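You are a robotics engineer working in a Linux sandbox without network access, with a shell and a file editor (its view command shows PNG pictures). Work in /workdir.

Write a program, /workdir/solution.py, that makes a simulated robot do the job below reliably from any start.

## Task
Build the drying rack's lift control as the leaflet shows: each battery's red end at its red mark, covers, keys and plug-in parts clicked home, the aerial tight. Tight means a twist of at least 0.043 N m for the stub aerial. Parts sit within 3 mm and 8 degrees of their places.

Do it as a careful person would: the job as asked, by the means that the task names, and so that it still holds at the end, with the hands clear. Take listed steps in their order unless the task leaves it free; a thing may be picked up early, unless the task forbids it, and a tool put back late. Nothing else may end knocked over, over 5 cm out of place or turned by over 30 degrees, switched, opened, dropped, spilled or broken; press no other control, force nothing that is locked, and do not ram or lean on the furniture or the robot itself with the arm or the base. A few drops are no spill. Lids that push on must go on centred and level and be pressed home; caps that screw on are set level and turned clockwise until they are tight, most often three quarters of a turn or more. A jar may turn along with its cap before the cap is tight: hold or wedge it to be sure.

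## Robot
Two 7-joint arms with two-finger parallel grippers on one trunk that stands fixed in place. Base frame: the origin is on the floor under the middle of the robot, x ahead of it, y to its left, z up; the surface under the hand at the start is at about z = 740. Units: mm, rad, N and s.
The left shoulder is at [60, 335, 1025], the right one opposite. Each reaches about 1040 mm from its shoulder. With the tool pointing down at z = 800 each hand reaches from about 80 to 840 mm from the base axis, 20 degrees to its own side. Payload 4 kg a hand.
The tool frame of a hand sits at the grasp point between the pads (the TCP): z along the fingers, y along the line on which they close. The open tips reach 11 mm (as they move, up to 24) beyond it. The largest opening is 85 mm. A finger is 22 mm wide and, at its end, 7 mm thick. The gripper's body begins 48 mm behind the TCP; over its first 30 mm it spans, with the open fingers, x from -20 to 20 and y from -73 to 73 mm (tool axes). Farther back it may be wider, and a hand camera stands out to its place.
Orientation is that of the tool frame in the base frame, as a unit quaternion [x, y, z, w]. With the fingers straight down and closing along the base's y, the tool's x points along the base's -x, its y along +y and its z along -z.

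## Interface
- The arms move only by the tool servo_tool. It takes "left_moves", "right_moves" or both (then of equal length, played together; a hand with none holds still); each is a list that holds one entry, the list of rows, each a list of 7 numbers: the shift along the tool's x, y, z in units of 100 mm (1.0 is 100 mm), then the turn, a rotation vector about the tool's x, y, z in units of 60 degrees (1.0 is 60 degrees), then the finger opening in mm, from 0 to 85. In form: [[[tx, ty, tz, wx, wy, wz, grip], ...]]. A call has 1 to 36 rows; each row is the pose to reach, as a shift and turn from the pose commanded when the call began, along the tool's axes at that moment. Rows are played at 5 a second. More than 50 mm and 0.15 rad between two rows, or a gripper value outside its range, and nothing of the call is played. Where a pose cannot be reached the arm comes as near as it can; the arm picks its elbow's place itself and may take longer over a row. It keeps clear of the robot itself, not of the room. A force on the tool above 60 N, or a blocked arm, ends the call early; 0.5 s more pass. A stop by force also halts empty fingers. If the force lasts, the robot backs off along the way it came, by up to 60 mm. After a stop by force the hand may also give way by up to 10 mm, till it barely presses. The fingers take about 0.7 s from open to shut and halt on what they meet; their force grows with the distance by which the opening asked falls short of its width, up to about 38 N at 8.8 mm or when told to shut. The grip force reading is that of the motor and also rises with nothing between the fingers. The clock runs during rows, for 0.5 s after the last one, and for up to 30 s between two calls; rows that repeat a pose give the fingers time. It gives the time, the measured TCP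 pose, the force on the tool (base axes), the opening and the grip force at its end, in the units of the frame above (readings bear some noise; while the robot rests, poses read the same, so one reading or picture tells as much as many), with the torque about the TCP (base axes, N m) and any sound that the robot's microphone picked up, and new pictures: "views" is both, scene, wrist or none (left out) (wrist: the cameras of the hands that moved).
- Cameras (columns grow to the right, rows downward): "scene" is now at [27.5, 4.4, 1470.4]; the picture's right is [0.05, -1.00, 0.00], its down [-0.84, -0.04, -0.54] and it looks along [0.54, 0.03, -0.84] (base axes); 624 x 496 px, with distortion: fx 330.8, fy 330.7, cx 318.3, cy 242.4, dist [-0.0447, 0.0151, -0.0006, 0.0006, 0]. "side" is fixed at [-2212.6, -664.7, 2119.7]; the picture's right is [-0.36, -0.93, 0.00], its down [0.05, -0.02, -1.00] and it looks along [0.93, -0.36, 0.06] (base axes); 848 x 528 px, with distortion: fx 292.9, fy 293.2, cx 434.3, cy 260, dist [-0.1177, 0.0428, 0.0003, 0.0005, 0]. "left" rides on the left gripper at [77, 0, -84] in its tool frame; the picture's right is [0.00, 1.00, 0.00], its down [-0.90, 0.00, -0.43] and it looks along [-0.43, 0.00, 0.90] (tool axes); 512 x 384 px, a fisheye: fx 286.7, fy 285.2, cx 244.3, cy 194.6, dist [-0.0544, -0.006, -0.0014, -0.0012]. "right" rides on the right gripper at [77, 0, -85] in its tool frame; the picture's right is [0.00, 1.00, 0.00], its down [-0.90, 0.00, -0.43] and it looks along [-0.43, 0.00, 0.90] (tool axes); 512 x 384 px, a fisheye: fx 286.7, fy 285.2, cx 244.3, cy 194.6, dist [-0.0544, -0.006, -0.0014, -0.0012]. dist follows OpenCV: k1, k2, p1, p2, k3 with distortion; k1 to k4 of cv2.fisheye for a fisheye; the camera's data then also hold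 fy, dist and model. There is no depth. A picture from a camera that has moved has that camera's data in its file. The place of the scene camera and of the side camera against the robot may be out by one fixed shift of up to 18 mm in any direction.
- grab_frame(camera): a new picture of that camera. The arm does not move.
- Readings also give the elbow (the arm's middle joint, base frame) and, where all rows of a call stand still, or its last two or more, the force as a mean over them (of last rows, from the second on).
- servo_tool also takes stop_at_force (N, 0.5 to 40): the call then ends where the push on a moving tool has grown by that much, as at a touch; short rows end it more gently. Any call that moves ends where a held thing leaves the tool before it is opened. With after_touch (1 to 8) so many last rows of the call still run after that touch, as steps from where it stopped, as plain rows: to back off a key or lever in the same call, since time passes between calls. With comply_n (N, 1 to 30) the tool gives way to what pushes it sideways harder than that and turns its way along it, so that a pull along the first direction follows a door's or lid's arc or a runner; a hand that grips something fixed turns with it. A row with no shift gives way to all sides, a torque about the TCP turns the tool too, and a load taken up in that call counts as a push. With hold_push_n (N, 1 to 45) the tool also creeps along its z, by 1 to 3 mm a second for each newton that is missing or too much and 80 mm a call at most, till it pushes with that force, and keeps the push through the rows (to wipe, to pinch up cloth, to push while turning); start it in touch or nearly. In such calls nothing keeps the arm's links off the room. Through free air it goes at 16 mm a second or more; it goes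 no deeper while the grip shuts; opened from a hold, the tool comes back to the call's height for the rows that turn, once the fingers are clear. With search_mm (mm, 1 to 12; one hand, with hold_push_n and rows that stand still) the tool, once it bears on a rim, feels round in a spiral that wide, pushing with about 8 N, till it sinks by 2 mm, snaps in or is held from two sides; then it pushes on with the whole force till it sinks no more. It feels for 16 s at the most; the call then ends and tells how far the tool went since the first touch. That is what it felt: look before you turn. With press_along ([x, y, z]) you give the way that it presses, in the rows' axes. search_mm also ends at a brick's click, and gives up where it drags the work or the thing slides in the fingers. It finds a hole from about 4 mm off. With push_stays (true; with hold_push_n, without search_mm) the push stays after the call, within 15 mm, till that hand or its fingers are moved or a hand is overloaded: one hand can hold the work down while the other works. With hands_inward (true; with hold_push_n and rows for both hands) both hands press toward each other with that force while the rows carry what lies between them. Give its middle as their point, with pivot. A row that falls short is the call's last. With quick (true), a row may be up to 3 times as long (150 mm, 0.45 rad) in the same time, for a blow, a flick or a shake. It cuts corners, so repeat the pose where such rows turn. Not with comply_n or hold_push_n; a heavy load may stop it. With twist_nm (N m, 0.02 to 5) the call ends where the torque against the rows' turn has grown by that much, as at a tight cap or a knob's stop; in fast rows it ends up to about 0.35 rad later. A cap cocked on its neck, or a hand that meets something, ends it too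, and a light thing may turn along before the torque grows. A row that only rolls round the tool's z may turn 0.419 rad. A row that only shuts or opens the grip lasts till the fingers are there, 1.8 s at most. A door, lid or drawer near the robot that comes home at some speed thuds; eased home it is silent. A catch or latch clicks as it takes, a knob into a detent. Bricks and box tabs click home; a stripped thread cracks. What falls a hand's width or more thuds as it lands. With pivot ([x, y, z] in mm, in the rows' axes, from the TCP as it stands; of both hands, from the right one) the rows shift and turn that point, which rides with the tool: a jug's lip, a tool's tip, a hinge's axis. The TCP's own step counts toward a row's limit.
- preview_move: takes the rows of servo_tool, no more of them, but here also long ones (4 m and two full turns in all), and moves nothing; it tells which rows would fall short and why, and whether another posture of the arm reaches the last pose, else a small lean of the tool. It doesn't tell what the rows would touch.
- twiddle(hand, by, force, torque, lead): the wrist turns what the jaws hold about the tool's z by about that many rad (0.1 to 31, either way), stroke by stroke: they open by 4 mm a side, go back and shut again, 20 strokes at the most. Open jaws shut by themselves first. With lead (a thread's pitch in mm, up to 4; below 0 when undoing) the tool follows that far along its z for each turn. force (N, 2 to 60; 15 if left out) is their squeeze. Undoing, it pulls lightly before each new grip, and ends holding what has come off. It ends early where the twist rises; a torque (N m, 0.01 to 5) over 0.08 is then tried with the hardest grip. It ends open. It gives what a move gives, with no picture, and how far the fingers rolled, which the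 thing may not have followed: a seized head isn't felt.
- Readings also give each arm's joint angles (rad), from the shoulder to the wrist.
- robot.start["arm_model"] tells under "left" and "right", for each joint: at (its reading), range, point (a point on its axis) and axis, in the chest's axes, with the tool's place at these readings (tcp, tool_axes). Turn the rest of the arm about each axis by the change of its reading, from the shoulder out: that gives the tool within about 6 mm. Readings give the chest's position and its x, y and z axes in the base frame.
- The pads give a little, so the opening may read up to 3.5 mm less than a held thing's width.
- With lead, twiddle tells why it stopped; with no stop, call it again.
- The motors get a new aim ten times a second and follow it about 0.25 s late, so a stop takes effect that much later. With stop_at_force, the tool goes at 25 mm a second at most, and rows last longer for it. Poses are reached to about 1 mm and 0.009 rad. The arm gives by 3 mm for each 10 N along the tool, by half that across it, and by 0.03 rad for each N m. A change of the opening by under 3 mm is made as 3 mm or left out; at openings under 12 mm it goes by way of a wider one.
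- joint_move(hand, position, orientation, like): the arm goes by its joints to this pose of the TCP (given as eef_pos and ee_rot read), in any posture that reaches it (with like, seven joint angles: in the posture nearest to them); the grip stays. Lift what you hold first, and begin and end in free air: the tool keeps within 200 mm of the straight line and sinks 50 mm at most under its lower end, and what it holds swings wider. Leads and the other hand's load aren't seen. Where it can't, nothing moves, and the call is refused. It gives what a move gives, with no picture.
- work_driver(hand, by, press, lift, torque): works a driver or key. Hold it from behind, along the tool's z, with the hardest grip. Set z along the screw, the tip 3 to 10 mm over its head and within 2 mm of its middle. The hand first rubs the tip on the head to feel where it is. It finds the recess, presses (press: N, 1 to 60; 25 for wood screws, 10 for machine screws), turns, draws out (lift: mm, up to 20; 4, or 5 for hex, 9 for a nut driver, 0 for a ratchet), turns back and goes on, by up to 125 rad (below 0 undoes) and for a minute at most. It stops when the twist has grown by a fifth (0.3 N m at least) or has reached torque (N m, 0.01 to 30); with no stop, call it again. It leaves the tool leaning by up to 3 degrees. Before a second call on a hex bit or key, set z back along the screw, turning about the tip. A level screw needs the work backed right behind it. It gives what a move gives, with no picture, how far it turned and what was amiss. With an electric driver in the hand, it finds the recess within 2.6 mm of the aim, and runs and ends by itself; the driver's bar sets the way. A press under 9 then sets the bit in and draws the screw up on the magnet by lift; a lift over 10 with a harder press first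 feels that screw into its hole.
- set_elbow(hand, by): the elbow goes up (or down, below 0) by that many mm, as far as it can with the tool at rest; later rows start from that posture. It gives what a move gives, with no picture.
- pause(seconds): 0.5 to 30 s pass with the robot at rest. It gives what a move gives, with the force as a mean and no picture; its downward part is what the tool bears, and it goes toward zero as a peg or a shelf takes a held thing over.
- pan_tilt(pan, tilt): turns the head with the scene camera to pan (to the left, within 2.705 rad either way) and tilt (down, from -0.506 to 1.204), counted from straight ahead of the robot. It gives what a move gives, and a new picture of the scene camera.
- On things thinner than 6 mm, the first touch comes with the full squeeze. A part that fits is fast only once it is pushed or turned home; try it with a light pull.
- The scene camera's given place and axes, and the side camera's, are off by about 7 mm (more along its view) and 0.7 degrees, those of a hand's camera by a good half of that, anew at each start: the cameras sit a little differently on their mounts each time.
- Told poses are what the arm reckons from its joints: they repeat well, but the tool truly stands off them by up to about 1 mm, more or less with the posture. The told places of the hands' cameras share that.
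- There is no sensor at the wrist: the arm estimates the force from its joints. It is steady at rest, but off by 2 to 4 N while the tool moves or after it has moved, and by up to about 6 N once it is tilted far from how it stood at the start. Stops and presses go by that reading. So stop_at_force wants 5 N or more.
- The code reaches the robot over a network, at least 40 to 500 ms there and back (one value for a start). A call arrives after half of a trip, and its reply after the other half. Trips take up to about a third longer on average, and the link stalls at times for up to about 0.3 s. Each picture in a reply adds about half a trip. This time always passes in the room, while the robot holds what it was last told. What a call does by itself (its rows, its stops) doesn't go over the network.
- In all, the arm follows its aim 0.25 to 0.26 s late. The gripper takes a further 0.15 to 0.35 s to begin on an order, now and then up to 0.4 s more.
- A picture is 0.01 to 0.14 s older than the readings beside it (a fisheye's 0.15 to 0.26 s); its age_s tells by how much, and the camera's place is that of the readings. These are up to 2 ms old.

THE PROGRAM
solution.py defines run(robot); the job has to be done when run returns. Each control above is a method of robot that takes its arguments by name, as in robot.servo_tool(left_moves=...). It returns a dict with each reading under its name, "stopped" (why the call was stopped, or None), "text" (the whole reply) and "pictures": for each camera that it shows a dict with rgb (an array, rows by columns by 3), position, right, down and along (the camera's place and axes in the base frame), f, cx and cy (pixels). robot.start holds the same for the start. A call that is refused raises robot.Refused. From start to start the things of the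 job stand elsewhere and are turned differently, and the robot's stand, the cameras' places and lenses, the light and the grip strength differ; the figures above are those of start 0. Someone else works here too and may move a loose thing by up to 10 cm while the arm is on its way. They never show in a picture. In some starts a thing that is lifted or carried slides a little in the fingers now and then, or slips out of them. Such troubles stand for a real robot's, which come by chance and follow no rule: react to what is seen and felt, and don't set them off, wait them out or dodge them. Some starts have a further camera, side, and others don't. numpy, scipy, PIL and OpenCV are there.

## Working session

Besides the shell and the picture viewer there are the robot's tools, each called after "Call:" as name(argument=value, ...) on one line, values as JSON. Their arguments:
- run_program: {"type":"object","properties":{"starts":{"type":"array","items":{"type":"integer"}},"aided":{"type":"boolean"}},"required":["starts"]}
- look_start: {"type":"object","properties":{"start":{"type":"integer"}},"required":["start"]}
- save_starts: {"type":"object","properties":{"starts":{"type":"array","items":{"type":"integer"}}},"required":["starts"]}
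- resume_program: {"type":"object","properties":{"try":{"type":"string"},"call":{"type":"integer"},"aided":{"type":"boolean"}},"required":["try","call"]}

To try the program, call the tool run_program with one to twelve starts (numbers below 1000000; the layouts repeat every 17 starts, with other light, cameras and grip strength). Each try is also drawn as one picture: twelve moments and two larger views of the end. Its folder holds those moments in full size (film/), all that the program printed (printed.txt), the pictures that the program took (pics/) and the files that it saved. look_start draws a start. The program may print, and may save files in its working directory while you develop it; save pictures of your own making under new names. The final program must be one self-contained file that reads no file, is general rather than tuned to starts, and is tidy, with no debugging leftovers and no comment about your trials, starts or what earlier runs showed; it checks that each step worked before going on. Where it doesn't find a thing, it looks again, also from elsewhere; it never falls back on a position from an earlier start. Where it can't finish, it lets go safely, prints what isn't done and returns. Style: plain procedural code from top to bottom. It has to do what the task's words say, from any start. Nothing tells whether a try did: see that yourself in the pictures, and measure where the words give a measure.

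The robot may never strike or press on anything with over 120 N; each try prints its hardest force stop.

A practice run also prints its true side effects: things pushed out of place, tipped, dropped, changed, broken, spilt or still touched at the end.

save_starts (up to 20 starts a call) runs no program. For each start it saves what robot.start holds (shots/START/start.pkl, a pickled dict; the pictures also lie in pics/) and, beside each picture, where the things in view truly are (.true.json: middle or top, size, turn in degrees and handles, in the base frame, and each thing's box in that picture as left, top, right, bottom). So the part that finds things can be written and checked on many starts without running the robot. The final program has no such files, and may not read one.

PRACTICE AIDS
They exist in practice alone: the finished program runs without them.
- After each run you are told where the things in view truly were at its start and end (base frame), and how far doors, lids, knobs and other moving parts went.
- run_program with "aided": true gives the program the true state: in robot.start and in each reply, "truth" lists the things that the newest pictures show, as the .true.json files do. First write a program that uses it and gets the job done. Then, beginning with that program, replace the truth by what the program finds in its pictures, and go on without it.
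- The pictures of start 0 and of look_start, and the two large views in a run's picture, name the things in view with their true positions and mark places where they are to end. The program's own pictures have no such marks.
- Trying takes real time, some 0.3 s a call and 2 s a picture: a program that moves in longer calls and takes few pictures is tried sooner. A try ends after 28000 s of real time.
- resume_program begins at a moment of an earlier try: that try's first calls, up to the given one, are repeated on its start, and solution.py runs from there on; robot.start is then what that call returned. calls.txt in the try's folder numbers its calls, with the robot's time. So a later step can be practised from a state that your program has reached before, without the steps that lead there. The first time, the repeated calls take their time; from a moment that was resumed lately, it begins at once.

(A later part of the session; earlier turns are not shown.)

```bash
cd /workdir; cat src/h_job.py src/z_debug.py src/x0_common.py src/x2_exp.py src/x4_exp.py dev/sol.py
```

```text
# ---------------------------------------------------------------- handling

def heard(reply, sound):
    return any(sound in line for line in reply["text"].split("\n") if line.startswith("heard"))


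def lower(hand, goal, force, step=2.0):
    """Lowers the tool toward the goal until it meets that force.  Returns the reply."""
    reply = move(hand, goal, step=step, stop_at_force=force)
    if reply["stopped"]:
        S.aim[hand] = raised(goal, S.tool[hand][2, 3] - goal[2, 3])
    return reply


def let_go(hand, width, lift):
    move(hand, S.aim[hand], grip=width + 4.5, rest=3)
    S.held = None
    move(hand, raised(S.aim[hand], lift), step=12)


def pick(item, way):
    """Looks at the thing from above its grasp, takes it and lifts it."""
    hand = way.hand
    use(hand)
    travel(hand, raised(way.grasp, HOVER), grip=way.wide)
    before = item.T
    if not relocate(snap(hand), item):
        raise Trouble("the %s is not where it was" % item.kind)
    if norm(item.T[:3, 3] - before[:3, 3]) > 6:
        raise Trouble("the %s has moved" % item.kind)
    goal = min((G for G, _, _ in grasps(item, way.leans)),
               key=lambda G: norm(G - item.T @ inv(before) @ way.grasp) + norm(rotvec(G[:3, :3].T @ way.grasp[:3, :3])))
    move(hand, raised(goal, 22), step=15)
    if lower(hand, goal, 12, step=4)["stopped"] and S.tool[hand][2, 3] > goal[2, 3] + 2:
        move(hand, raised(goal, HOVER), step=15)
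        raise Trouble("the fingers met something at the %s" % item.kind)
    move(hand, S.aim[hand], grip=0, rest=5)
    if abs(opening(hand) - way.width) > 2.5:
        let_go(hand, way.wide - 4.5, HOVER)
        raise Trouble("the fingers missed the %s" % item.kind)
    S.held = frame((inv(S.tool[hand]) @ goal)[:3, 3] * [1, 0, 1]) @ inv(goal) @ item.T
    move(hand, raised(S.aim[hand], 30), step=10)


def lay_down(item, way):
    hand, goal = way.hand, way.target @ inv(S.held)
    travel(hand, raised(goal, 30), load=item)
    check_hold(snap(hand), item, way)
    goal = way.target @ inv(S.held)
    move(hand, raised(goal, 8), step=10)
    lower(hand, raised(goal, -4), 6, step=1.5)
    item.T = raised(S.tool[hand] @ S.held, 0)
    log("laid", d6(inv(way.target) @ item.T))
    item.T = frame((*item.T[:2, 3], way.target[2, 3]), way.target[:3, :3])
    let_go(hand, way.width + 6, HOVER + 10)


def check_hold(view, item, way):
    if abs(opening(view.hand) - way.width) > 2.5:
        raise Trouble("the %s slipped out" % item.kind)
    T, share = fit([view], item.model, view.tool @ S.held, [1, .3, .4, .5, 1, .5], (6, 4, 3, 2), view.tool[:3, :3])
    held = inv(view.tool) @ T
    log("hold", item.kind, d6(held @ inv(S.held)), apply(held, PARTS[item.kind].centre) - apply(S.held, PARTS[item.kind].centre), share)
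    S.held = held
    view.screens = view.screens + placed(item.pieces, T)


def engage(item, way, seat):
    """Sets the held part on its seat; where it meets a rim it tries the likeliest spot next."""
    hand, entry = way.hand, PARTS[item.kind].entry
    goal = S.shell.T @ seat @ inv(S.held)
    grid = np.stack(np.meshgrid(*[np.arange(-3, 3.1, 0.25)] * 2), -1)
    belief = np.exp(-norm(grid, axis=2) / 0.6)
    for _ in range(16):
        aim = frame((*grid[np.unravel_index(cv2.GaussianBlur(belief, (0, 0), 2).argmax(), belief.shape)], 0)) @ goal
        move(hand, raised(aim, entry + 3), step=6)
        lower(hand, raised(aim, -8), 8, step=1.5)
        miss = S.tool[hand][:3, 3] - goal[:3, 3]
        log("engage", item.kind, aim[:2, 3] - goal[:2, 3], miss, heard(S.reply, "snap"))
        if miss[2] < entry - 2 or heard(S.reply, "snap"):
            return goal
        belief *= 1 - 0.85 * np.exp(-(norm(grid - miss[:2], axis=2) / 0.7) ** 4)
        move(hand, raised(S.aim[hand], 3))
    raise Trouble("the %s does not go in" % item.kind)


def press(hand, goal, forces, until_click):
    for force in forces:
        if until_click and heard(S.reply, "snap"):
            break
        lower(hand, raised(S.aim[hand], -10 - force), force, step=2)
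        log("press", force, S.tool[hand][:3, 3] - goal[:3, 3], heard(S.reply, "snap"))
    return heard(S.reply, "snap")


def insert(item, way):
    hand, kind = way.hand, item.kind
    seat = min(free_seats(kind), key=lambda seat: norm(S.shell.T @ seat - way.target))
    travel(hand, raised(way.target @ inv(S.held), PARTS[kind].entry + 22), load=item)
    view = snap(hand)
    check_hold(view, item, way)
    if not relocate(view, S.shell):
        raise Trouble("the shell is not where it was")
    cv2.imwrite("over_%s_%d.jpg" % (kind, S.robot.n), overlay(view, [(S.shell.model, S.shell.T)], way.target[:3, 3], 170, 800, 600))
    goal = engage(item, way, seat)
    if kind == "aerial":
        screw(hand, goal)
    elif kind in ("battery", "board"):
        press(hand, goal, (25,), False)
    elif not press(hand, goal, (18, 30, 40), True):
        say("NO CLICK", kind)
    let_go(hand, way.width, 40)
    S.things.remove(item)
    S.taken.append((kind, seat[1, 3]))
    S.shell.pieces = S.shell.pieces + placed(item.pieces, seat)
    S.shell.model = model(S.shell.pieces, 2.5)


def build_in(kind):
    item = next(t for t in S.things if t.kind == kind)
    for _ in range(4):
        t0 = time.time(); way = next_move(item)
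        say(kind, way and (way.hand, way.final, round(way.cost, 1), d6(way.grasp)[:3], *yaw_and_lean(way.grasp), d6(way.target)), round(time.time() - t0, 1))
        pick(item, way)
        if way.final:
            return insert(item, way)
        lay_down(item, way)


# ---- development only
import pickle, time
np.set_printoptions(precision=2, suppress=True, linewidth=170)
LOG = open("log.txt", "a") if __name__ != "sol" else None
def log(*a):
    if LOG: print(*a, file=LOG, flush=True)
    else: print(*a)
def say(*a):
    print(*a)
    if LOG: log(*a)
def d6(T): return np.r_[T[:3, 3], rotvec(T[:3, :3])]
def overlay(view, items, centre, wmm=80, W=400, H=400, gamma=.65):
    C = camera(view); c = np.array(centre, float); a = c - C[:3, 3]; d = norm(a); a /= d
    r = unit(C[:3, 0] - a * (C[:3, 0] @ a)); dn = np.cross(a, r)
    u, w = np.meshgrid((np.arange(W) - W / 2) * wmm / W, (np.arange(H) - H / 2) * wmm / W)
    im = sample(view.picture["rgb"][..., ::-1].copy(), project(view, np.eye(4), c + u[..., None] * r + w[..., None] * dn))
    im = (255 * (im / 255.) ** gamma).astype(np.uint8)
    for k, (m, T) in enumerate(items):
        P = apply(T, m.P[outline(view, m, T)[0]]) - C[:3, 3]
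        for x, y in np.stack([P @ r, P @ dn], 1) * (d / (P @ a))[:, None] * W / wmm + [W / 2, H / 2]:
            if abs(x) < 1e4 and abs(y) < 1e4: cv2.circle(im, (int(x * 16), int(y * 16)), 14, [(0, 255, 255), (255, 0, 255), (255, 255, 0)][k % 3], -1, cv2.LINE_AA, 4)
    return im
def grid(ims, n):
    ims = list(ims)
    while len(ims) % n: ims.append(ims[0] * 0)
    return np.vstack([np.hstack(ims[i:i + n]) for i in range(0, len(ims), n)])
def keep(name, view, **more):
    pickle.dump(dict(pic=view.picture, hand=view.hand, tool=view.tool, grip=view.opening, mount=S.mount[view.hand], **more), open(name + ".pkl", "wb"))
def loadv(f, hand=None):
    d = pickle.load(open(f, "rb"))
    v = make_view(d.get("hand", hand), d["pic"], d["tool"] if "tool" in d else frame(*d["pose"]), d["grip"]); v.d = d; v.name = f
    return v
def odd_lines(r):
    return [l[:150] for l in r["text"].split("\n") if not l.startswith(("clock", "left_", "right_", "chest", "head pan", "left joints allow", "right joints allow", "hardest", "stops so far"))]
def state(hand, tag=""):
    r = S.reply
    say(tag, S.tool[hand][:3, 3], "off", S.tool[hand][:3, 3] - S.aim[hand][:3, 3], "F", r[hand + "_contact_force"], "M", r[hand + "_moment"], "g", opening(hand), r[hand + "_finger_force"], [l[:12] if l.startswith("stopped") else l for l in odd_lines(r)])
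class Spy:
    def __init__(self, robot): self.robot = robot; self.start = robot.start; self.Refused = robot.Refused; self.n = 0; self.truths = []; self.truth = None
    def __getattr__(self, name):
        def call(**k):
            r = getattr(self.robot, name)(**k); self.n += 1
            if r.get("truth"): self.truth = r["truth"]; self.truths.append(r["truth"])
            h = "left" if "left_moves" in k else "right" if "right_moves" in k else k.get("hand")
            brief = {a: b for a, b in k.items() if not a.endswith("_moves") and a != "views"}
            if h and h + "_eef_pos" in r:
                log("  #%d" % self.n, name[:5], h[0], len(k[h + "_moves"][0]) if name == "servo_tool" else "", brief or "", r[h + "_eef_pos"], "F", r[h + "_contact_force"], "g", r[h + "_grip_width"], "el", [round(x) for x in r[h + "_elbow"]], "q", np.round(r[h + "_joint angles"], 1), *odd_lines(r))
            else: log("  #%d" % self.n, name, brief)
            return r
        return call
TRUE_KIND = {"control back shell": "shell", "battery": "battery", "circuit board": "board", "radio module": "radio", "buzzer": "buzzer", "control face plate": "plate",
             "battery cover": "cover", "dimmer wheel": "wheel", "stub aerial": "aerial", **{c + " key cap": c for c in KEY_X}}
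def true_frame(t):
    kind = TRUE_KIND[t["name"]]; c = np.array(t["centre"], float)
    if kind == "battery": return frame(c, turn("z", t["yaw"]) @ turn("y", 90))
    R = turn("z", t["yaw"]) @ turn("y", t["tilt"] if t["tilt"] > 45 else 0)
    h = PARTS[kind].high[2]
    return frame(c - R[:, 2] * h / 2, R)

def from_truth(truth):
    S.table = 740.; S.things = []; S.fixtures = []; S.taken = []; S.hand = None; S.held = None; seen = set()
    for t in truth:
        key = (t["name"], tuple(t["centre"]))
        if key in seen: continue
        seen.add(key)
        if t["name"] in TRUE_KIND:
            it = thing(TRUE_KIND[t["name"]], true_frame(t)); S.things.append(it)
            if it.kind == "shell": S.shell = it
        elif t["name"] == "control leaflet":
            F = flat(*t["centre"][:2], 740, t["yaw"]); S.desk = F @ frame((0, -63 - 290, 0)); S.wall = 290 + 126; S.ends = (-260, 600)
            S.fixtures += placed([box(0, 47, 2000, 106, 0, 330)], F @ frame((0, -63, 0), turn("x", -23))) + placed([box(0, 205, 3000, 300, -500, 1500)], F)
        elif "leaflet" not in t["name"]:
            S.fixtures += placed([box(0, 0, *t["size"][:2], -t["size"][2] / 2, t["size"][2] / 2)], flat(*t["centre"], t["yaw"]))
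    for it in S.things:
        if it.kind != "battery" and it.T[2, 2] > .99 and abs(it.T[2, 3] - 740) < 1.5: it.T[2, 3] = 740

def dump(name="state"):
    d = {k: v for k, v in vars(S).items() if k != "robot"}
    d["reply"] = {k: v for k, v in d["reply"].items() if k != "pictures"}
    pickle.dump(d, open(name + ".pkl", "wb"))
def restore(f):
    vars(S).update(pickle.load(open(f, "rb")))

def pack(views): return [dict(hand=v.hand, picture=v.picture, tool=v.tool, opening=v.opening) for v in views]
def unpack(L): return [make_view(**d) for d in L]

def setup0(robot):
    begin(Spy(robot))
    S.mount = {"left": nudge(np.r_[-3.458, -4.223, 5.476, -1.043, 0.249, -0.470]), "right": nudge(np.r_[1.333, -4.160, -2.814, 0.031, -0.304, 0.665])}
    S.grip = {h: (85. if opening(h) > 80 else 0.) for h in HANDS}
    S.table = 740.; S.n = 0
def shot(hand, name=None):
    r = S.robot.grab_frame(camera=hand); v = make_view(hand, r["pictures"][hand], S.tool[hand], opening(hand)); v.truth = r.get("truth") or []
    if name: keep(name, v, truth=v.truth)
    return v
def truth_of(v, kind, near=None):
    L = [true_frame(t) for t in v.truth if TRUE_KIND.get(t["name"]) == kind]
    return min(L, key=lambda T: norm(T[:2, 3] - near[:2]) if near is not None else 0)
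def over(hand, T, z=830., grip=None):
    a = S.aim[hand].copy(); a[2, 3] = max(z, a[2, 3]); b = T.copy(); b[2, 3] = max(z, T[2, 3])
    move(hand, a, b, T, grip=grip, rest=2)
FLAT = [3, 3, .7, .2, .2, 3]
def xpick(hand, kind, near, yaw, width, low, name, point=(0, 0, 0), axis=0):
    """yaw: rough tool yaw; part axis index that the tool x follows"""
    over(hand, frame([*near, 815], tool_axes(yaw)), grip=width + 14)
    v = shot(hand, name + "_look"); T = truth_of(v, kind, np.array(near))
    if kind not in ("battery",) and T[2, 2] > .9: T[2, 3] = 740
    T, q = fit([v], MODELS[kind], T, FLAT); say(name, "fit", d6(T), q)
    if axis is not None: yaw += wrap(heading(T[:3, axis]) - yaw, 180 if kind not in KEY_COLOURS else 90)
    p = apply(T, np.array(point, float)); G = frame([p[0], p[1], 740 + low + tip(width)], tool_axes(yaw))
    move(hand, raised(G, 25), rest=1); move(hand, G, step=8, rest=2); state(hand, "down")
    move(hand, G, grip=0, rest=6); state(hand, "shut")
    H = inv(S.tool[hand]) @ T
    move(hand, raised(G, 60), step=20, rest=2)
    v = shot(hand, name + "_held"); T2, q = fit([v], MODELS[kind], S.tool[hand] @ H, [1, 1, .4, 1, 1, 1])
    H2 = inv(S.tool[hand]) @ T2; say(" held", d6(H), d6(inv(H) @ H2), q)
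    cv2.imwrite(name + "_held.jpg", overlay(v, [(MODELS[kind], T2)], T2[:3, 3], 150 if width > 40 else 70, 600, 450))
    return H2
def xalign(hand, kind, H, shell, seat, gap, name, built):
    over(hand, raised(shell @ seat @ inv(H), gap))
    v = shot(hand, name + "_over"); T, q = fit([v], MODELS[kind], S.tool[hand] @ H, [1, 1, .4, 1, 1, 1])
    H2 = inv(S.tool[hand]) @ T; say(" over", d6(inv(H) @ H2), q)
    v.screens += placed(PIECES[kind], T); m = model(built, 2.5)
    sh, q = fit([v], m, shell, FLAT); say(" shell", d6(sh), q)
    pass
    cv2.imwrite(name + "_over.jpg", overlay(v, [(MODELS[kind], T), (m, sh)], (sh @ seat)[:3, 3], 170, 800, 600))
    return H2, sh
def xdescend(hand, H, shell, seat, start, force=7, beyond=3):
    G = shell @ seat @ inv(H)
    move(hand, raised(G, start + 6), step=5, rest=1); state(hand, " near")
    e = G[:3, 3] - S.tool[hand][:3, 3]; G2 = G.copy(); G2[:2, 3] = S.aim[hand][:2, 3] + e[:2]
    move(hand, raised(G2, start + 4), raised(G2, -beyond), step=1.5, stop_at_force=force); rel(hand, H, shell, seat, " touch")
def rel(hand, H, shell, seat, tag):
    state(hand, tag); say("    rel", d6(inv(shell @ seat) @ S.tool[hand] @ H))
def push(hand, n, rows=8, **k):
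    return play(hand, [S.aim[hand]] * rows, hold_push_n=n, **k)

def retreat(h, dz):
    z = S.tool[h][2, 3]
    move(h, raised(S.aim[h], dz), rest=2); say("   retreat", dz, round(S.tool[h][2, 3] - z, 1)); S.aim[h] = S.tool[h]
def shove(h, n):
    return move(h, raised(S.aim[h], -10 - n), step=2, stop_at_force=n)
def underside(kind):
    a = S.aim["right"]
    move("right", raised(a, 120), frame([380, -60, 980], tool_axes(-10, (70, 0, 0))), rest=2)
    shot("left", kind + "_under"); move("right", raised(a, 120))
def base_built():
    built = list(PIECES["shell"])
    for side in (1, -1): built += placed(PIECES["battery"], frame([BAY_X, side * SLOT_Y, 15], turn("y", 90 * side)))
    return built + placed(PIECES['board'], BOARD_SEAT) + placed(PIECES['radio'], BOARD_TOP @ flat(-8, 12.5, 0)) + placed(PIECES['buzzer'], BOARD_TOP @ flat(21, 12.5, 0))

def tolerance(h, kind, H, shell, seat, built, start, offsets, force=10):
    m = model(built, 2.5)
    for dx, dy in offsets:
        G = shell @ seat @ inv(H)
        move(h, raised(S.aim[h], 10), raised(G, start + 8), step=8, rest=2)
        v = shot(h); T, q1 = fit([v], MODELS[kind], S.tool[h] @ H, [1, 1, .4, 1, 1, 1]); H = inv(S.tool[h]) @ T
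        v.screens += placed(PIECES[kind], T); new, q = fit([v], m, shell, [3, 3, .1, .05, .05, 3]); moved = d6(inv(shell) @ new)[[0, 1, 5]]; shell = new
        want = shell @ seat @ frame((dx, dy, 0)) @ inv(H)
        move(h, raised(want, start + 4), step=2, rest=1)
        G2 = want.copy(); G2[:2, 3] = S.aim[h][:2, 3] + want[:2, 3] - S.tool[h][:2, 3]
        move(h, raised(G2, start + 1), step=1.5, rest=1); before = d6(inv(shell @ seat) @ S.tool[h] @ H)[:3]
        r = move(h, raised(G2, -15), step=1.5, stop_at_force=force)
        say(kind, (dx, dy), "shell moved", moved, "q %.2f %.2f" % (q1, q), "before", before, "after", d6(inv(shell @ seat) @ S.tool[h] @ H)[:3], "snap" in r["text"])
    return H, shell
OFFS = [(0, 0), (.8, 0), (-.8, 0), (0, .8), (0, -.8), (1.5, 0), (-1.5, 0), (0, 1.5), (0, -1.5), (2.3, 0), (-2.3, 0), (0, 2.3), (0, -2.3)]

def searching(h, kind, H, shell, seat, built, start, offsets, force=10, width=3):
    m = model(built, 2.5)
    for dx, dy in offsets:
        G = shell @ seat @ inv(H)
        move(h, raised(S.aim[h], 18), rest=1); S.aim[h] = S.tool[h]; move(h, raised(G, start + 8), step=8, rest=2)
        v = shot(h); T, q1 = fit([v], MODELS[kind], S.tool[h] @ H, [1, 1, .4, 1, 1, 1]); H = inv(S.tool[h]) @ T
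        v.screens += placed(PIECES[kind], T); new, q = fit([v], m, shell, [3, 3, .1, .05, .05, 3]); moved = d6(inv(shell) @ new)[[0, 1, 5]]; shell = new
        want = shell @ seat @ frame((dx, dy, 0)) @ inv(H)
        move(h, raised(want, start + 4), raised(want, -15), step=1.5, stop_at_force=6); before = d6(inv(shell @ seat) @ S.tool[h] @ H)[:3]
        t = S.reply["clock"]
        r = push(h, force, 6, search_mm=width)
        say(kind, (dx, dy), "shell moved", moved, "q %.2f %.2f" % (q1, q), "before", before, "after", d6(inv(shell @ seat) @ S.tool[h] @ H)[:3], round(r["clock"] - t, 1), [l for l in r["text"].split("\n") if "search" in l or "heard" in l or "stopped" in l] or odd_lines(r))
    return H, shell

def relocate(view, item):
    T0 = frame(item.T[:3, 3], levelled(item)); T0[2, 3] += S.table - min(apply(T0, p.V)[:, 2].min() for p in PARTS[item.kind].pieces)
    T, share = fit([view], item.model, T0, [3, 3, .1, .03, .03, 3])
    log("relocate", item.kind, d6(inv(item.T) @ T), share)
    if item.kind != "shell": cv2.imwrite("see_%s_%d.jpg" % (item.kind, S.robot.n), overlay(view, [(item.model, T)], T[:3, 3], max(70, PARTS[item.kind].size.max() * 1.4), 500, 400))
    item.T = T
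    return share > 0.25

def screw(hand, goal):
    raise Trouble("stop here")

def run(robot):
    try: run2(robot)
    finally: dump()
def run2(robot):
    setup0(robot); from_truth(TRUTH0); S.grip["left"] = 28.; S.hand = "left"
    S.shell.T = truth_of(shot("left"), "shell"); S.shell.T[2, 3] = 740
    mark_built(("battery", "battery", "board", "buzzer", "radio", "cover", "plate", "aerial"))
    move("left", raised(S.aim["left"], 70))
    for kind in ("wheel", "green", "yellow", "red", "blue"):
        build_in(kind)
        v = shot(S.hand, kind + "_done"); say([(t["name"], t["centre"], t["yaw"], t["tilt"], t["foot_top_z"]) for t in v.truth if TRUE_KIND.get(t["name"]) in (kind, "plate")])

def run(robot):
    begin(Spy(robot)); S.table = 740.; S.things = []; S.hand = None; S.held = None
    first = draw_back(); find_desk(first); say(d6(S.desk), S.ends, S.foot)
    views = tour()
    say([(v.hand[0], *np.round(apply(inv(S.desk), camera(v)[:3, 3])).astype(int).tolist()) for v in views])
    pickle.dump(dict(first=pack(first), views=pack(views), truths=[robot.start["truth"]] + S.robot.truths, reply={k: v for k, v in S.reply.items() if k != "pictures"}), open("survey.pkl", "wb"))
import glob as _g
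for _f in sorted(_g.glob('/workdir/src/[a-w]_*.py'))+['/workdir/src/z_debug.py']: exec(compile(open(_f).read(),_f,'exec'))
import glob, json, sys
S.mount={h:np.eye(4) for h in HANDS}
```

```bash
cd /workdir; cat dev/t6.py; cat dev/t4.py; ls shots; ls runs/023_start3 runs/023_start3/pics; cat runs/023_start3/printed.txt | head -30
```

```text
from t4 import *
ims=[]
for s in range(17):
    d=pickle.load(open('/workdir/shots/%d/start.pkl'%s,'rb'))
    class R: start=d
    begin(R); S.table=740.
    V=[make_view(h,d['pictures'][h],S.tool[h],85) for h in HANDS]
    t0=time.time(); D=find_desk(V); print(s,D[:3,3],round(heading(D[:3,0])),round(norm(D[:2,3])),[ (np.round(table_tint(v)[0],2).tolist(),round(float(table_tint(v)[1]),2)) for v in V],round(time.time()-t0,1))
    P=apply(D,np.stack(np.meshgrid(np.arange(-500,1000,4.),np.arange(560,-60,-4.),[0]),-1)[:,:,0])
    im=np.zeros((*P.shape[:2],3),np.uint8); bd=np.full(P.shape[:2],1e9)
    for v in V:
        val,seen=spread_out(v,v.image,P); dist=norm(P-camera(v)[:3,3],axis=2); m=seen&(dist<bd); im[m]=val[m][:,::-1]; bd[m]=dist[m]
    for y in (0,290,416): im[(560-y)//4,::3]=(0,0,255)
    cv2.putText(im,str(s),(5,20),0,.7,(0,255,255),2); ims.append(im)
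cv2.imwrite('/workdir/pics/v.jpg',grid(ims,4))
from sol import *
def load(s):
    d=pickle.load(open('/workdir/shots/%d/start.pkl'%s,'rb'))
    class R: start=d
    begin(R); tr=[]
    for c in ('scene','left','right'): tr+=json.load(open(f'/workdir/shots/{s}/pics/000_{c}.true.json'))['things']
    from_truth(tr)
if __name__=='__main__':
  for s in map(int,sys.argv[1:]):
    try: load(s); S.desk; S.shell
    except AttributeError: print(s,'incomplete'); continue
    print('start',s)
    for kind in ("battery","battery","board","buzzer","radio","cover","plate","aerial","wheel","green","yellow","red","blue"):
        L=[t for t in S.things if t.kind==kind]
        if not L: print('  missing',kind); continue
        item=L[0]; out=[]
        for k in range(4):
            t0=time.time(); way=next_move(item)
            if not way: out.append('NONE %.1fs'%(time.time()-t0)); break
            out.append('%s c%.0f lean%.0f %.1fs'%(way.hand[0],way.cost,norm(yaw_and_lean(way.grasp)[1]),time.time()-t0)+' gap %.1f'%gap(hand_balls(way.width+4),way.release,obstacles(item))); S.hand=way.hand
            if way.final: break
            item.T=way.target
        print('  ',kind,out)
        seat=inv(S.shell.T)@way.target if way else free_seats(kind)[0]
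        S.things.remove(item); seat=min(free_seats(kind),key=lambda q:norm(q-seat)); S.taken.append((kind,seat[1,3])); S.shell.pieces=S.shell.pieces+placed(item.pieces,seat)
0
1
10
11
12
13
14
15
16
2
3
4
5
6
7
8
9
runs/023_start3:
calls.txt
film
film.png
log.txt
pics
printed.txt
solution.py
survey.pkl

runs/023_start3/pics:
000_left.json
000_left.png
000_right.json
000_right.png
000_scene.json
000_scene.png
000_side.json
000_side.png
002_left.json
002_left.png
004_right.json
004_right.png
011_left.json
011_left.png
013_left.json
013_left.png
017_left.json
017_left.png
022_right.json
022_right.png
024_right.json
024_right.png
027_right.json
027_right.png
030_right.json
030_right.png
032_right.json
032_right.png
035_right.json
035_right.png
038_right.json
038_right.png
[296.   0. 740.   0.   0. -90.] [-308.  692.] 328.0
[('l', -237, 170, 268), ('l', -106, 240, 269), ('l', 21, 138, 269), ('r', -122, 223, 271), ('r', 12, 147, 270), ('r', 128, 223, 270), ('r', 255, 155, 269), ('r', 394, 239, 269), ('r', 521, 138, 270), ('r', 644, 240, 269)]
```

Call:
run_program(starts=[18,19,21,23,24,25,26], aided=true)

```text
start 18: the program ran to its end; ended at 90 s after 35 calls; force stops 0; side effects: none; picture: runs/024_start18/film.png
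truly, at the start (base frame, mm): control back shell middle [527.0, 60.0, 748.0], turned -45.0 degrees; battery middle [337.0, 222.0, 747.0], turned 38.0 degrees; battery middle [470.0, 192.0, 747.0], turned -147.0 degrees; circuit board middle [281.0, 107.0, 753.0], turned -151.0 degrees; radio module middle [476.0, -4.0, 745.0], turned -79.0 degrees; buzzer middle [432.0, 160.0, 745.0], turned -48.0 degrees; control face plate middle [527.0, -127.0, 749.0], turned -56.0 degrees; battery cover middle [667.0, -123.0, 749.0], turned -36.0 degrees; dimmer wheel middle [601.0, 77.0, 747.0], turned -34.0 degrees; stub aerial middle [650.0, -19.0, 748.0], turned 46.0 degrees; green key cap middle [407.0, 61.0, 748.0], turned -160.0 degrees; red key cap middle [694.0, -47.0, 748.0], turned 167.0 degrees; blue key cap middle [799.0, -67.0, 748.0], turned 127.0 degrees; yellow key cap middle [612.0, -240.0, 748.0], turned 3.0 degrees; control leaflet middle [642.0, 176.0, 887.0], turned -45.0 degrees; battery rest middle [408.0, 225.0, 743.0], turned -45.0 degrees
truly, at the end (base frame, mm): control back shell middle [527.0, 60.0, 748.0], turned -45.0 degrees; battery middle [337.0, 222.0, 747.0], turned 38.0 degrees; battery middle [470.0, 192.0, 747.0], turned -147.0 degrees; circuit board middle [281.0, 107.0, 753.0], turned -151.0 degrees; radio module middle [476.0, -4.0, 745.0], turned -79.0 degrees; buzzer middle [432.0, 160.0, 745.0], turned -48.0 degrees; control face plate middle [527.0, -127.0, 749.0], turned -56.0 degrees; battery cover middle [667.0, -123.0, 749.0], turned -36.0 degrees; dimmer wheel middle [601.0, 77.0, 747.0], turned -34.0 degrees; stub aerial middle [650.0, -19.0, 748.0], turned 46.0 degrees; green key cap middle [407.0, 61.0, 748.0],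 turned -160.0 degrees; red key cap middle [694.0, -47.0, 748.0], turned 167.0 degrees; blue key cap middle [799.0, -67.0, 748.0], turned 127.0 degrees; yellow key cap middle [612.0, -240.0, 748.0], turned 3.0 degrees; crank arm middle [942.0, -567.0, 754.0], turned -45.0 degrees; brake disc middle [955.0, -488.0, 745.0], turned -45.0 degrees
[142. 142. 740.   0.   0. -45.] [  50.91 1129.25] 322.4406922210658
[('l', 166, 144, 266), ('l', 264, 227, 270), ('l', 377, 129, 270), ('l', 513, 227, 269), ('l', 588, 169, 265), ('r', 239, 225, 271), ('r', 377, 153, 270), ('r', 489, 226, 270), ('r', 628, 152, 269), ('r', 728, 227, 269), ('r', 821, 119, 264), ('r', 917, 142, 246), ('r', 1042, 58, 246)]

start 19: the program ran to its end; ended at 87 s after 33 calls; force stops 0; side effects: none; picture: runs/024_start19/film.png
truly, at the start (base frame, mm): control back shell middle [535.0, -33.0, 748.0], turned -47.0 degrees; battery middle [381.0, 192.0, 747.0], turned 88.0 degrees; battery middle [513.0, 86.0, 747.0], turned -31.0 degrees; circuit board middle [365.0, -42.0, 753.0], turned -118.0 degrees; radio module middle [226.0, 34.0, 745.0], turned -9.0 degrees; buzzer middle [289.0, 120.0, 745.0], turned -54.0 degrees; control face plate middle [459.0, -147.0, 749.0], turned 170.0 degrees; battery cover middle [700.0, -112.0, 749.0], turned -49.0 degrees; dimmer wheel middle [624.0, -332.0, 747.0], turned -146.0 degrees; stub aerial middle [677.0, -185.0, 748.0], turned 107.0 degrees; green key cap middle [616.0, -6.0, 748.0], turned 53.0 degrees; red key cap middle [838.0, -79.0, 748.0], turned -158.0 degrees; blue key cap middle [460.0, 84.0, 748.0], turned -130.0 degrees; yellow key cap middle [618.0, -197.0, 748.0], turned -9.0 degrees; control leaflet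 middle [618.0, 131.0, 887.0], turned -45.0 degrees; battery rest middle [408.0, 154.0, 743.0], turned -45.0 degrees
truly, at the end (base frame, mm): control back shell middle [535.0, -33.0, 748.0], turned -47.0 degrees; battery middle [381.0, 192.0, 747.0], turned 88.0 degrees; battery middle [513.0, 86.0, 747.0], turned -31.0 degrees; circuit board middle [365.0, -42.0, 753.0], turned -118.0 degrees; radio module middle [226.0, 34.0, 745.0], turned -9.0 degrees; buzzer middle [289.0, 120.0, 745.0], turned -54.0 degrees; control face plate middle [459.0, -147.0, 749.0], turned 170.0 degrees; battery cover middle [700.0, -112.0, 749.0], turned -49.0 degrees; dimmer wheel middle [624.0, -332.0, 747.0], turned -146.0 degrees; stub aerial middle [677.0, -185.0, 748.0], turned 107.0 degrees; green key cap middle [616.0, -6.0, 748.0], turned 53.0 degrees; red key cap middle [838.0, -79.0, 748.0], turned -158.0 degrees; blue key cap middle [460.0, 84.0, 748.0], turned -130.0 degrees; yellow key cap middle [618.0, -197.0, 748.0], turned -9.0 degrees; winch bridge middle [824.0, -491.0, 744.0], turned -45.0 degrees; winch plate middle [916.0, -400.0, 779.0], turned -45.0 degrees
[106. 106. 740.   0.   0. -45.] [  98.99 1187.94] 322.4406922210658
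[('l', 215, 144, 266), ('l', 301, 225, 269), ('l', 425, 129, 270), ('l', 522, 242, 268), ('r', 175, 142, 270), ('r', 287, 226, 270), ('r', 426, 151, 269), ('r', 537, 224, 270), ('r', 675, 118, 270), ('r', 777, 224, 269), ('r', 869, 118, 266), ('r', 966, 139, 247)]

start 21: the program ran to its end; ended at 88 s after 32 calls; force stops 0; side effects: none; picture: runs/024_start21/film.png
truly, at the start (base frame, mm): control back shell middle [616.0, 8.0, 748.0], turned -46.0 degrees; battery middle [523.0, 158.0, 751.0], turned -37.0 degrees; battery middle [550.0, 193.0, 751.0], turned -37.0 degrees; circuit board middle [418.0, 55.0, 760.0], turned -115.0 degrees; radio module middle [344.0, 109.0, 745.0], turned 22.0 degrees; buzzer middle [470.0, 198.0, 745.0], turned 57.0 degrees; control face plate middle [555.0, -97.0, 749.0], turned 119.0 degrees; battery cover middle [795.0, -163.0, 749.0], turned -156.0 degrees; dimmer wheel middle [694.0, -109.0, 747.0], turned -55.0 degrees; stub aerial middle [667.0, -180.0, 748.0], turned -80.0 degrees; green key cap middle [720.0, -218.0, 748.0], turned -113.0 degrees; red key cap middle [464.0, -22.0, 748.0], turned -122.0 degrees; blue key cap middle [503.0, -161.0, 748.0], turned 4.0 degrees; yellow key cap middle [667.0, -322.0, 748.0], turned 60.0 degrees; battery rest middle [537.0, 175.0, 743.0], turned -37.0 degrees; board rest middle [414.0, 74.0, 744.0], turned -45.0 degrees
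truly, at the end (base frame, mm): control back shell middle [616.0, 8.0, 748.0], turned -46.0 degrees; battery middle [523.0, 158.0, 751.0], turned -37.0 degrees; battery middle [550.0, 193.0, 751.0], turned -37.0 degrees; circuit board middle [418.0, 55.0, 760.0], turned -115.0 degrees; radio module middle [344.0, 109.0, 745.0], turned 22.0 degrees; buzzer middle [470.0, 198.0, 745.0], turned 57.0 degrees; control face plate middle [555.0, -97.0, 749.0], turned 119.0 degrees; battery cover middle [795.0, -163.0, 749.0], turned -156.0 degrees; dimmer wheel middle [694.0, -109.0, 747.0], turned -55.0 degrees; stub aerial middle [667.0, -180.0, 748.0], turned -80.0 degrees; green key cap middle [720.0, -218.0, 748.0], turned -113.0 degrees; red key cap middle [464.0, -22.0, 748.0], turned -122.0 degrees; blue key cap middle [503.0, -161.0, 748.0], turned 4.0 degrees; yellow key cap middle [667.0, -322.0, 748.0], turned 60.0 degrees; winch bridge middle [894.0, -491.0, 744.0], turned -45.0 degrees; winch plate middle [986.0, -400.0, 779.0], turned -45.0 degrees
[145.43 140.44 740.     0.     0.   -46.  ] [ 142.64 1176.  ] 322.72973511736893
[('l', 219, 129, 270), ('l', 355, 227, 270), ('l', 469, 129, 271), ('l', 555, 186, 266), ('r', 219, 143, 270), ('r', 331, 226, 270), ('r', 469, 153, 269), ('r', 581, 227, 269), ('r', 720, 118, 268), ('r', 821, 169, 264), ('r', 915, 117, 264), ('r', 1011, 140, 245)]

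start 23: the program ran to its end; ended at 90 s after 32 calls; force stops 0; side effects: none; picture: runs/024_start23/film.png
truly, at the start (base frame, mm): control back shell middle [598.0, 60.0, 748.0], turned -45.0 degrees; battery middle [454.0, 218.0, 751.0], turned -46.0 degrees; battery middle [518.0, 181.0, 747.0], turned 118.0 degrees; circuit board middle [400.0, 132.0, 758.0], turned 63.0 degrees; radio module middle [327.0, 68.0, 745.0], turned -74.0 degrees; buzzer middle [580.0, 160.0, 745.0], turned 20.0 degrees; control face plate middle [503.0, 36.0, 749.0], turned -44.0 degrees; battery cover middle [706.0, -51.0, 749.0], turned 114.0 degrees; dimmer wheel middle [555.0, -56.0, 747.0], turned 165.0 degrees; stub aerial middle [655.0, -123.0, 748.0], turned 35.0 degrees; green key cap middle [456.0, -57.0, 748.0], turned -68.0 degrees; red key cap middle [671.0, -201.0, 748.0], turned 21.0 degrees; blue key cap middle [587.0, -86.0, 748.0], turned 28.0 degrees; yellow key cap middle [686.0, -261.0, 748.0], turned 28.0 degrees; control leaflet middle [710.0, 178.0, 887.0], turned -46.0 degrees; battery rest middle [470.0, 234.0, 743.0], turned -46.0 degrees
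truly, at the end (base frame, mm): control back shell middle [598.0, 60.0, 748.0], turned -45.0 degrees; battery middle [454.0, 218.0, 751.0], turned -46.0 degrees; battery middle [518.0, 181.0, 747.0], turned 118.0 degrees; circuit board middle [400.0, 132.0, 758.0], turned 63.0 degrees; radio module middle [327.0, 68.0, 745.0], turned -74.0 degrees; buzzer middle [580.0, 160.0, 745.0], turned 20.0 degrees; control face plate middle [503.0, 36.0, 749.0], turned -44.0 degrees; battery cover middle [706.0, -51.0, 749.0], turned 114.0 degrees; dimmer wheel middle [555.0, -56.0, 747.0], turned 165.0 degrees; stub aerial middle [655.0, -123.0, 748.0], turned 35.0 degrees; green key cap middle [456.0, -57.0, 748.0], turned -68.0 degrees; red key cap middle [671.0, -201.0, 748.0], turned 21.0 degrees; blue key cap middle [587.0, -86.0, 748.0], turned 28.0 degrees; yellow key cap middle [686.0, -261.0, 748.0], turned 28.0 degrees; winch bridge middle [894.0, -421.0, 744.0], turned -45.0 degrees; winch plate middle [986.0, -329.0, 779.0], turned -45.0 degrees
[182.95 176.68 740.     0.     0.   -46.  ] [  91.83 1121.34] 317.93648063115927
[('l', 169, 128, 270), ('l', 304, 225, 269), ('l', 418, 126, 269), ('l', 514, 239, 268), ('r', 281, 222, 269), ('r', 419, 150, 269), ('r', 530, 223, 270), ('r', 669, 117, 270), ('r', 770, 167, 265), ('r', 896, 71, 263), ('r', 960, 136, 247)]

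start 24: the program ran to its end; ended at 77 s after 31 calls; force stops 0; side effects: none; picture: runs/024_start24/film.png
truly, at the start (base frame, mm): control back shell middle [584.0, 133.0, 748.0], turned 136.0 degrees; battery middle [412.0, 246.0, 747.0], turned -117.0 degrees; battery middle [490.0, 248.0, 751.0], turned -42.0 degrees; circuit board middle [388.0, 116.0, 759.0], turned 133.0 degrees; radio module middle [344.0, 47.0, 745.0], turned -111.0 degrees; buzzer middle [497.0, 36.0, 745.0], turned -63.0 degrees; control face plate middle [560.0, -37.0, 749.0], turned -57.0 degrees; battery cover middle [715.0, -45.0, 749.0], turned -142.0 degrees; dimmer wheel middle [420.0, 6.0, 747.0], turned -140.0 degrees; stub aerial middle [654.0, -177.0, 748.0], turned -110.0 degrees; green key cap middle [677.0, 10.0, 748.0], turned 168.0 degrees; red key cap middle [434.0, -45.0, 748.0], turned -73.0 degrees; blue key cap middle [620.0, -114.0, 748.0], turned -46.0 degrees; yellow key cap middle [695.0, -145.0, 748.0], turned -81.0 degrees; control leaflet middle [710.0, 169.0, 887.0], turned -44.0 degrees; battery rest middle [475.0, 231.0, 743.0], turned -42.0 degrees
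truly, at the end (base frame, mm): control back shell middle [584.0, 133.0, 748.0], turned 136.0 degrees; battery middle [412.0, 246.0, 747.0], turned -117.0 degrees; battery middle [490.0, 248.0, 751.0], turned -42.0 degrees; circuit board middle [388.0, 116.0, 759.0], turned 133.0 degrees; radio module middle [344.0, 47.0, 745.0], turned -111.0 degrees; buzzer middle [497.0, 36.0, 745.0], turned -63.0 degrees; control face plate middle [560.0, -37.0, 749.0], turned -57.0 degrees; battery cover middle [715.0, -45.0, 749.0], turned -142.0 degrees; dimmer wheel middle [420.0, 6.0, 747.0], turned -140.0 degrees; stub aerial middle [654.0, -177.0, 748.0], turned -110.0 degrees; green key cap middle [677.0, 10.0, 748.0], turned 168.0 degrees; red key cap middle [434.0, -45.0, 748.0], turned -73.0 degrees; blue key cap middle [620.0, -114.0, 748.0], turned -46.0 degrees; yellow key cap middle [695.0, -145.0, 748.0], turned -81.0 degrees; winch bridge middle [894.0, -421.0, 744.0], turned -45.0 degrees; winch plate middle [986.0, -329.0, 779.0], turned -45.0 degrees
[178. 178. 740.   0.   0. -45.] [  93.34 1179.45] 322.4406922210658
[('l', 169, 128, 270), ('l', 306, 226, 270), ('l', 420, 128, 270), ('l', 516, 242, 268), ('r', 283, 226, 269), ('r', 421, 153, 269), ('r', 532, 226, 270), ('r', 670, 120, 270), ('r', 772, 171, 265), ('r', 897, 73, 263), ('r', 961, 141, 247)]

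start 25: the program ran to its end; ended at 90 s after 33 calls; force stops 0; side effects: none; picture: runs/024_start25/film.png
truly, at the start (base frame, mm): control back shell middle [633.0, 25.0, 748.0], turned -45.0 degrees; battery middle [473.0, 199.0, 750.0], turned 154.0 degrees; battery middle [567.0, 178.0, 749.0], turned 145.0 degrees; circuit board middle [435.0, 4.0, 759.0], turned 135.0 degrees; radio module middle [403.0, 48.0, 745.0], turned 68.0 degrees; buzzer middle [657.0, 100.0, 745.0], turned 18.0 degrees; control face plate middle [565.0, -83.0, 749.0], turned 57.0 degrees; battery cover middle [759.0, -74.0, 749.0], turned 27.0 degrees; dimmer wheel middle [629.0, -249.0, 747.0], turned 52.0 degrees; stub aerial middle [829.0, -124.0, 748.0], turned 130.0 degrees; green key cap middle [730.0, -178.0, 748.0], turned -153.0 degrees; red key cap middle [638.0, -119.0, 748.0], turned 138.0 degrees; blue key cap middle [531.0, 5.0, 748.0], turned -17.0 degrees; yellow key cap middle [806.0, -174.0, 748.0], turned 107.0 degrees; control leaflet middle [726.0, 165.0, 887.0], turned -46.0 degrees; battery rest middle [518.0, 191.0, 743.0], turned -50.0 degrees
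truly, at the end (base frame, mm): control back shell middle [633.0, 25.0, 748.0], turned -45.0 degrees; battery middle [473.0, 199.0, 750.0], turned 154.0 degrees; battery middle [567.0, 178.0, 749.0], turned 145.0 degrees; circuit board middle [435.0, 4.0, 759.0], turned 135.0 degrees; buzzer middle [657.0, 100.0, 745.0], turned 18.0 degrees; control face plate middle [565.0, -83.0, 749.0], turned 57.0 degrees; battery cover middle [759.0, -74.0, 749.0], turned 27.0 degrees; dimmer wheel middle [629.0, -249.0, 747.0], turned 52.0 degrees; stub aerial middle [829.0, -124.0, 748.0], turned 130.0 degrees; green key cap middle [730.0, -178.0, 748.0], turned -153.0 degrees; red key cap middle [638.0, -119.0, 748.0], turned 138.0 degrees; blue key cap middle [531.0, 5.0, 748.0], turned -17.0 degrees; yellow key cap middle [806.0, -174.0, 748.0], turned 107.0 degrees; guide roller middle [827.0, -368.0, 753.0], turned -45.0 degrees; winch bridge middle [930.0, -456.0, 744.0], turned -45.0 degrees; thrust bush middle [877.0, -311.0, 744.0], turned -45.0 degrees
[174. 174. 740.   0.   0. -45.] [ 144.25 1137.03] 322.44069222106566
[('l', 220, 128, 270), ('l', 357, 227, 269), ('l', 470, 129, 270), ('l', 557, 186, 266), ('r', 220, 142, 270), ('r', 333, 225, 270), ('r', 471, 153, 270), ('r', 573, 228, 270), ('r', 722, 120, 270), ('r', 777, 205, 263), ('r', 949, 76, 263)]

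start 26: the program ran to its end; ended at 81 s after 29 calls; force stops 0; side effects: none; picture: runs/024_start26/film.png
truly, at the start (base frame, mm): control back shell middle [633.0, 166.0, 748.0], turned -45.0 degrees; battery middle [496.0, 306.0, 751.0], turned -27.0 degrees; battery middle [516.0, 346.0, 751.0], turned -27.0 degrees; circuit board middle [385.0, 233.0, 759.0], turned -115.0 degrees; radio module middle [608.0, 282.0, 745.0], turned -33.0 degrees; buzzer middle [722.0, 185.0, 745.0], turned -68.0 degrees; control face plate middle [518.0, 102.0, 749.0], turned 119.0 degrees; battery cover middle [795.0, 67.0, 749.0], turned -136.0 degrees; dimmer wheel middle [734.0, -61.0, 747.0], turned 112.0 degrees; stub aerial middle [635.0, -18.0, 748.0], turned 110.0 degrees; green key cap middle [665.0, -105.0, 748.0], turned -65.0 degrees; red key cap middle [660.0, 234.0, 748.0], turned -44.0 degrees; blue key cap middle [747.0, -191.0, 748.0], turned 143.0 degrees; board rest middle [442.0, 240.0, 744.0], turned -45.0 degrees; battery rest middle [506.0, 326.0, 743.0], turned -27.0 degrees; control leaflet middle [749.0, 282.0, 887.0], turned -45.0 degrees
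truly, at the end (base frame, mm): control back shell middle [633.0, 166.0, 748.0], turned -45.0 degrees; circuit board middle [385.0, 233.0, 759.0], turned -115.0 degrees; radio module middle [608.0, 282.0, 745.0], turned -33.0 degrees; buzzer middle [722.0, 185.0, 745.0], turned -68.0 degrees; control face plate middle [518.0, 102.0, 749.0], turned 119.0 degrees; battery cover middle [795.0, 67.0, 749.0], turned -136.0 degrees; dimmer wheel middle [734.0, -61.0, 747.0], turned 112.0 degrees; red key cap middle [660.0, 234.0, 748.0], turned -44.0 degrees; blue key cap middle [747.0, -191.0, 748.0], turned 143.0 degrees; guide roller middle [827.0, -226.0, 753.0], turned -45.0 degrees; winch bridge middle [930.0, -315.0, 744.0], turned -45.0 degrees; thrust bush middle [877.0, -170.0, 744.0], turned -45.0 degrees; pinion shaft middle [940.0, -106.0, 781.0], turned -45.0 degrees; winch plate middle [1022.0, -223.0, 779.0], turned -45.0 degrees; large gear middle [803.0, -124.0, 744.0], turned -45.0 degrees; cable drum middle [877.0, -50.0, 757.0], turned -45.0 degrees
[246. 246. 740.   0.   0. -45.] [  45.25 1117.23] 328.0975464705582
[('l', 138, 160, 268), ('l', 258, 230, 269), ('l', 372, 131, 269), ('l', 468, 247, 268), ('l', 567, 121, 265), ('l', 662, 146, 247), ('r', 372, 155, 269), ('r', 474, 230, 269), ('r', 639, 115, 268), ('r', 678, 207, 262), ('r', 849, 75, 262)]
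```

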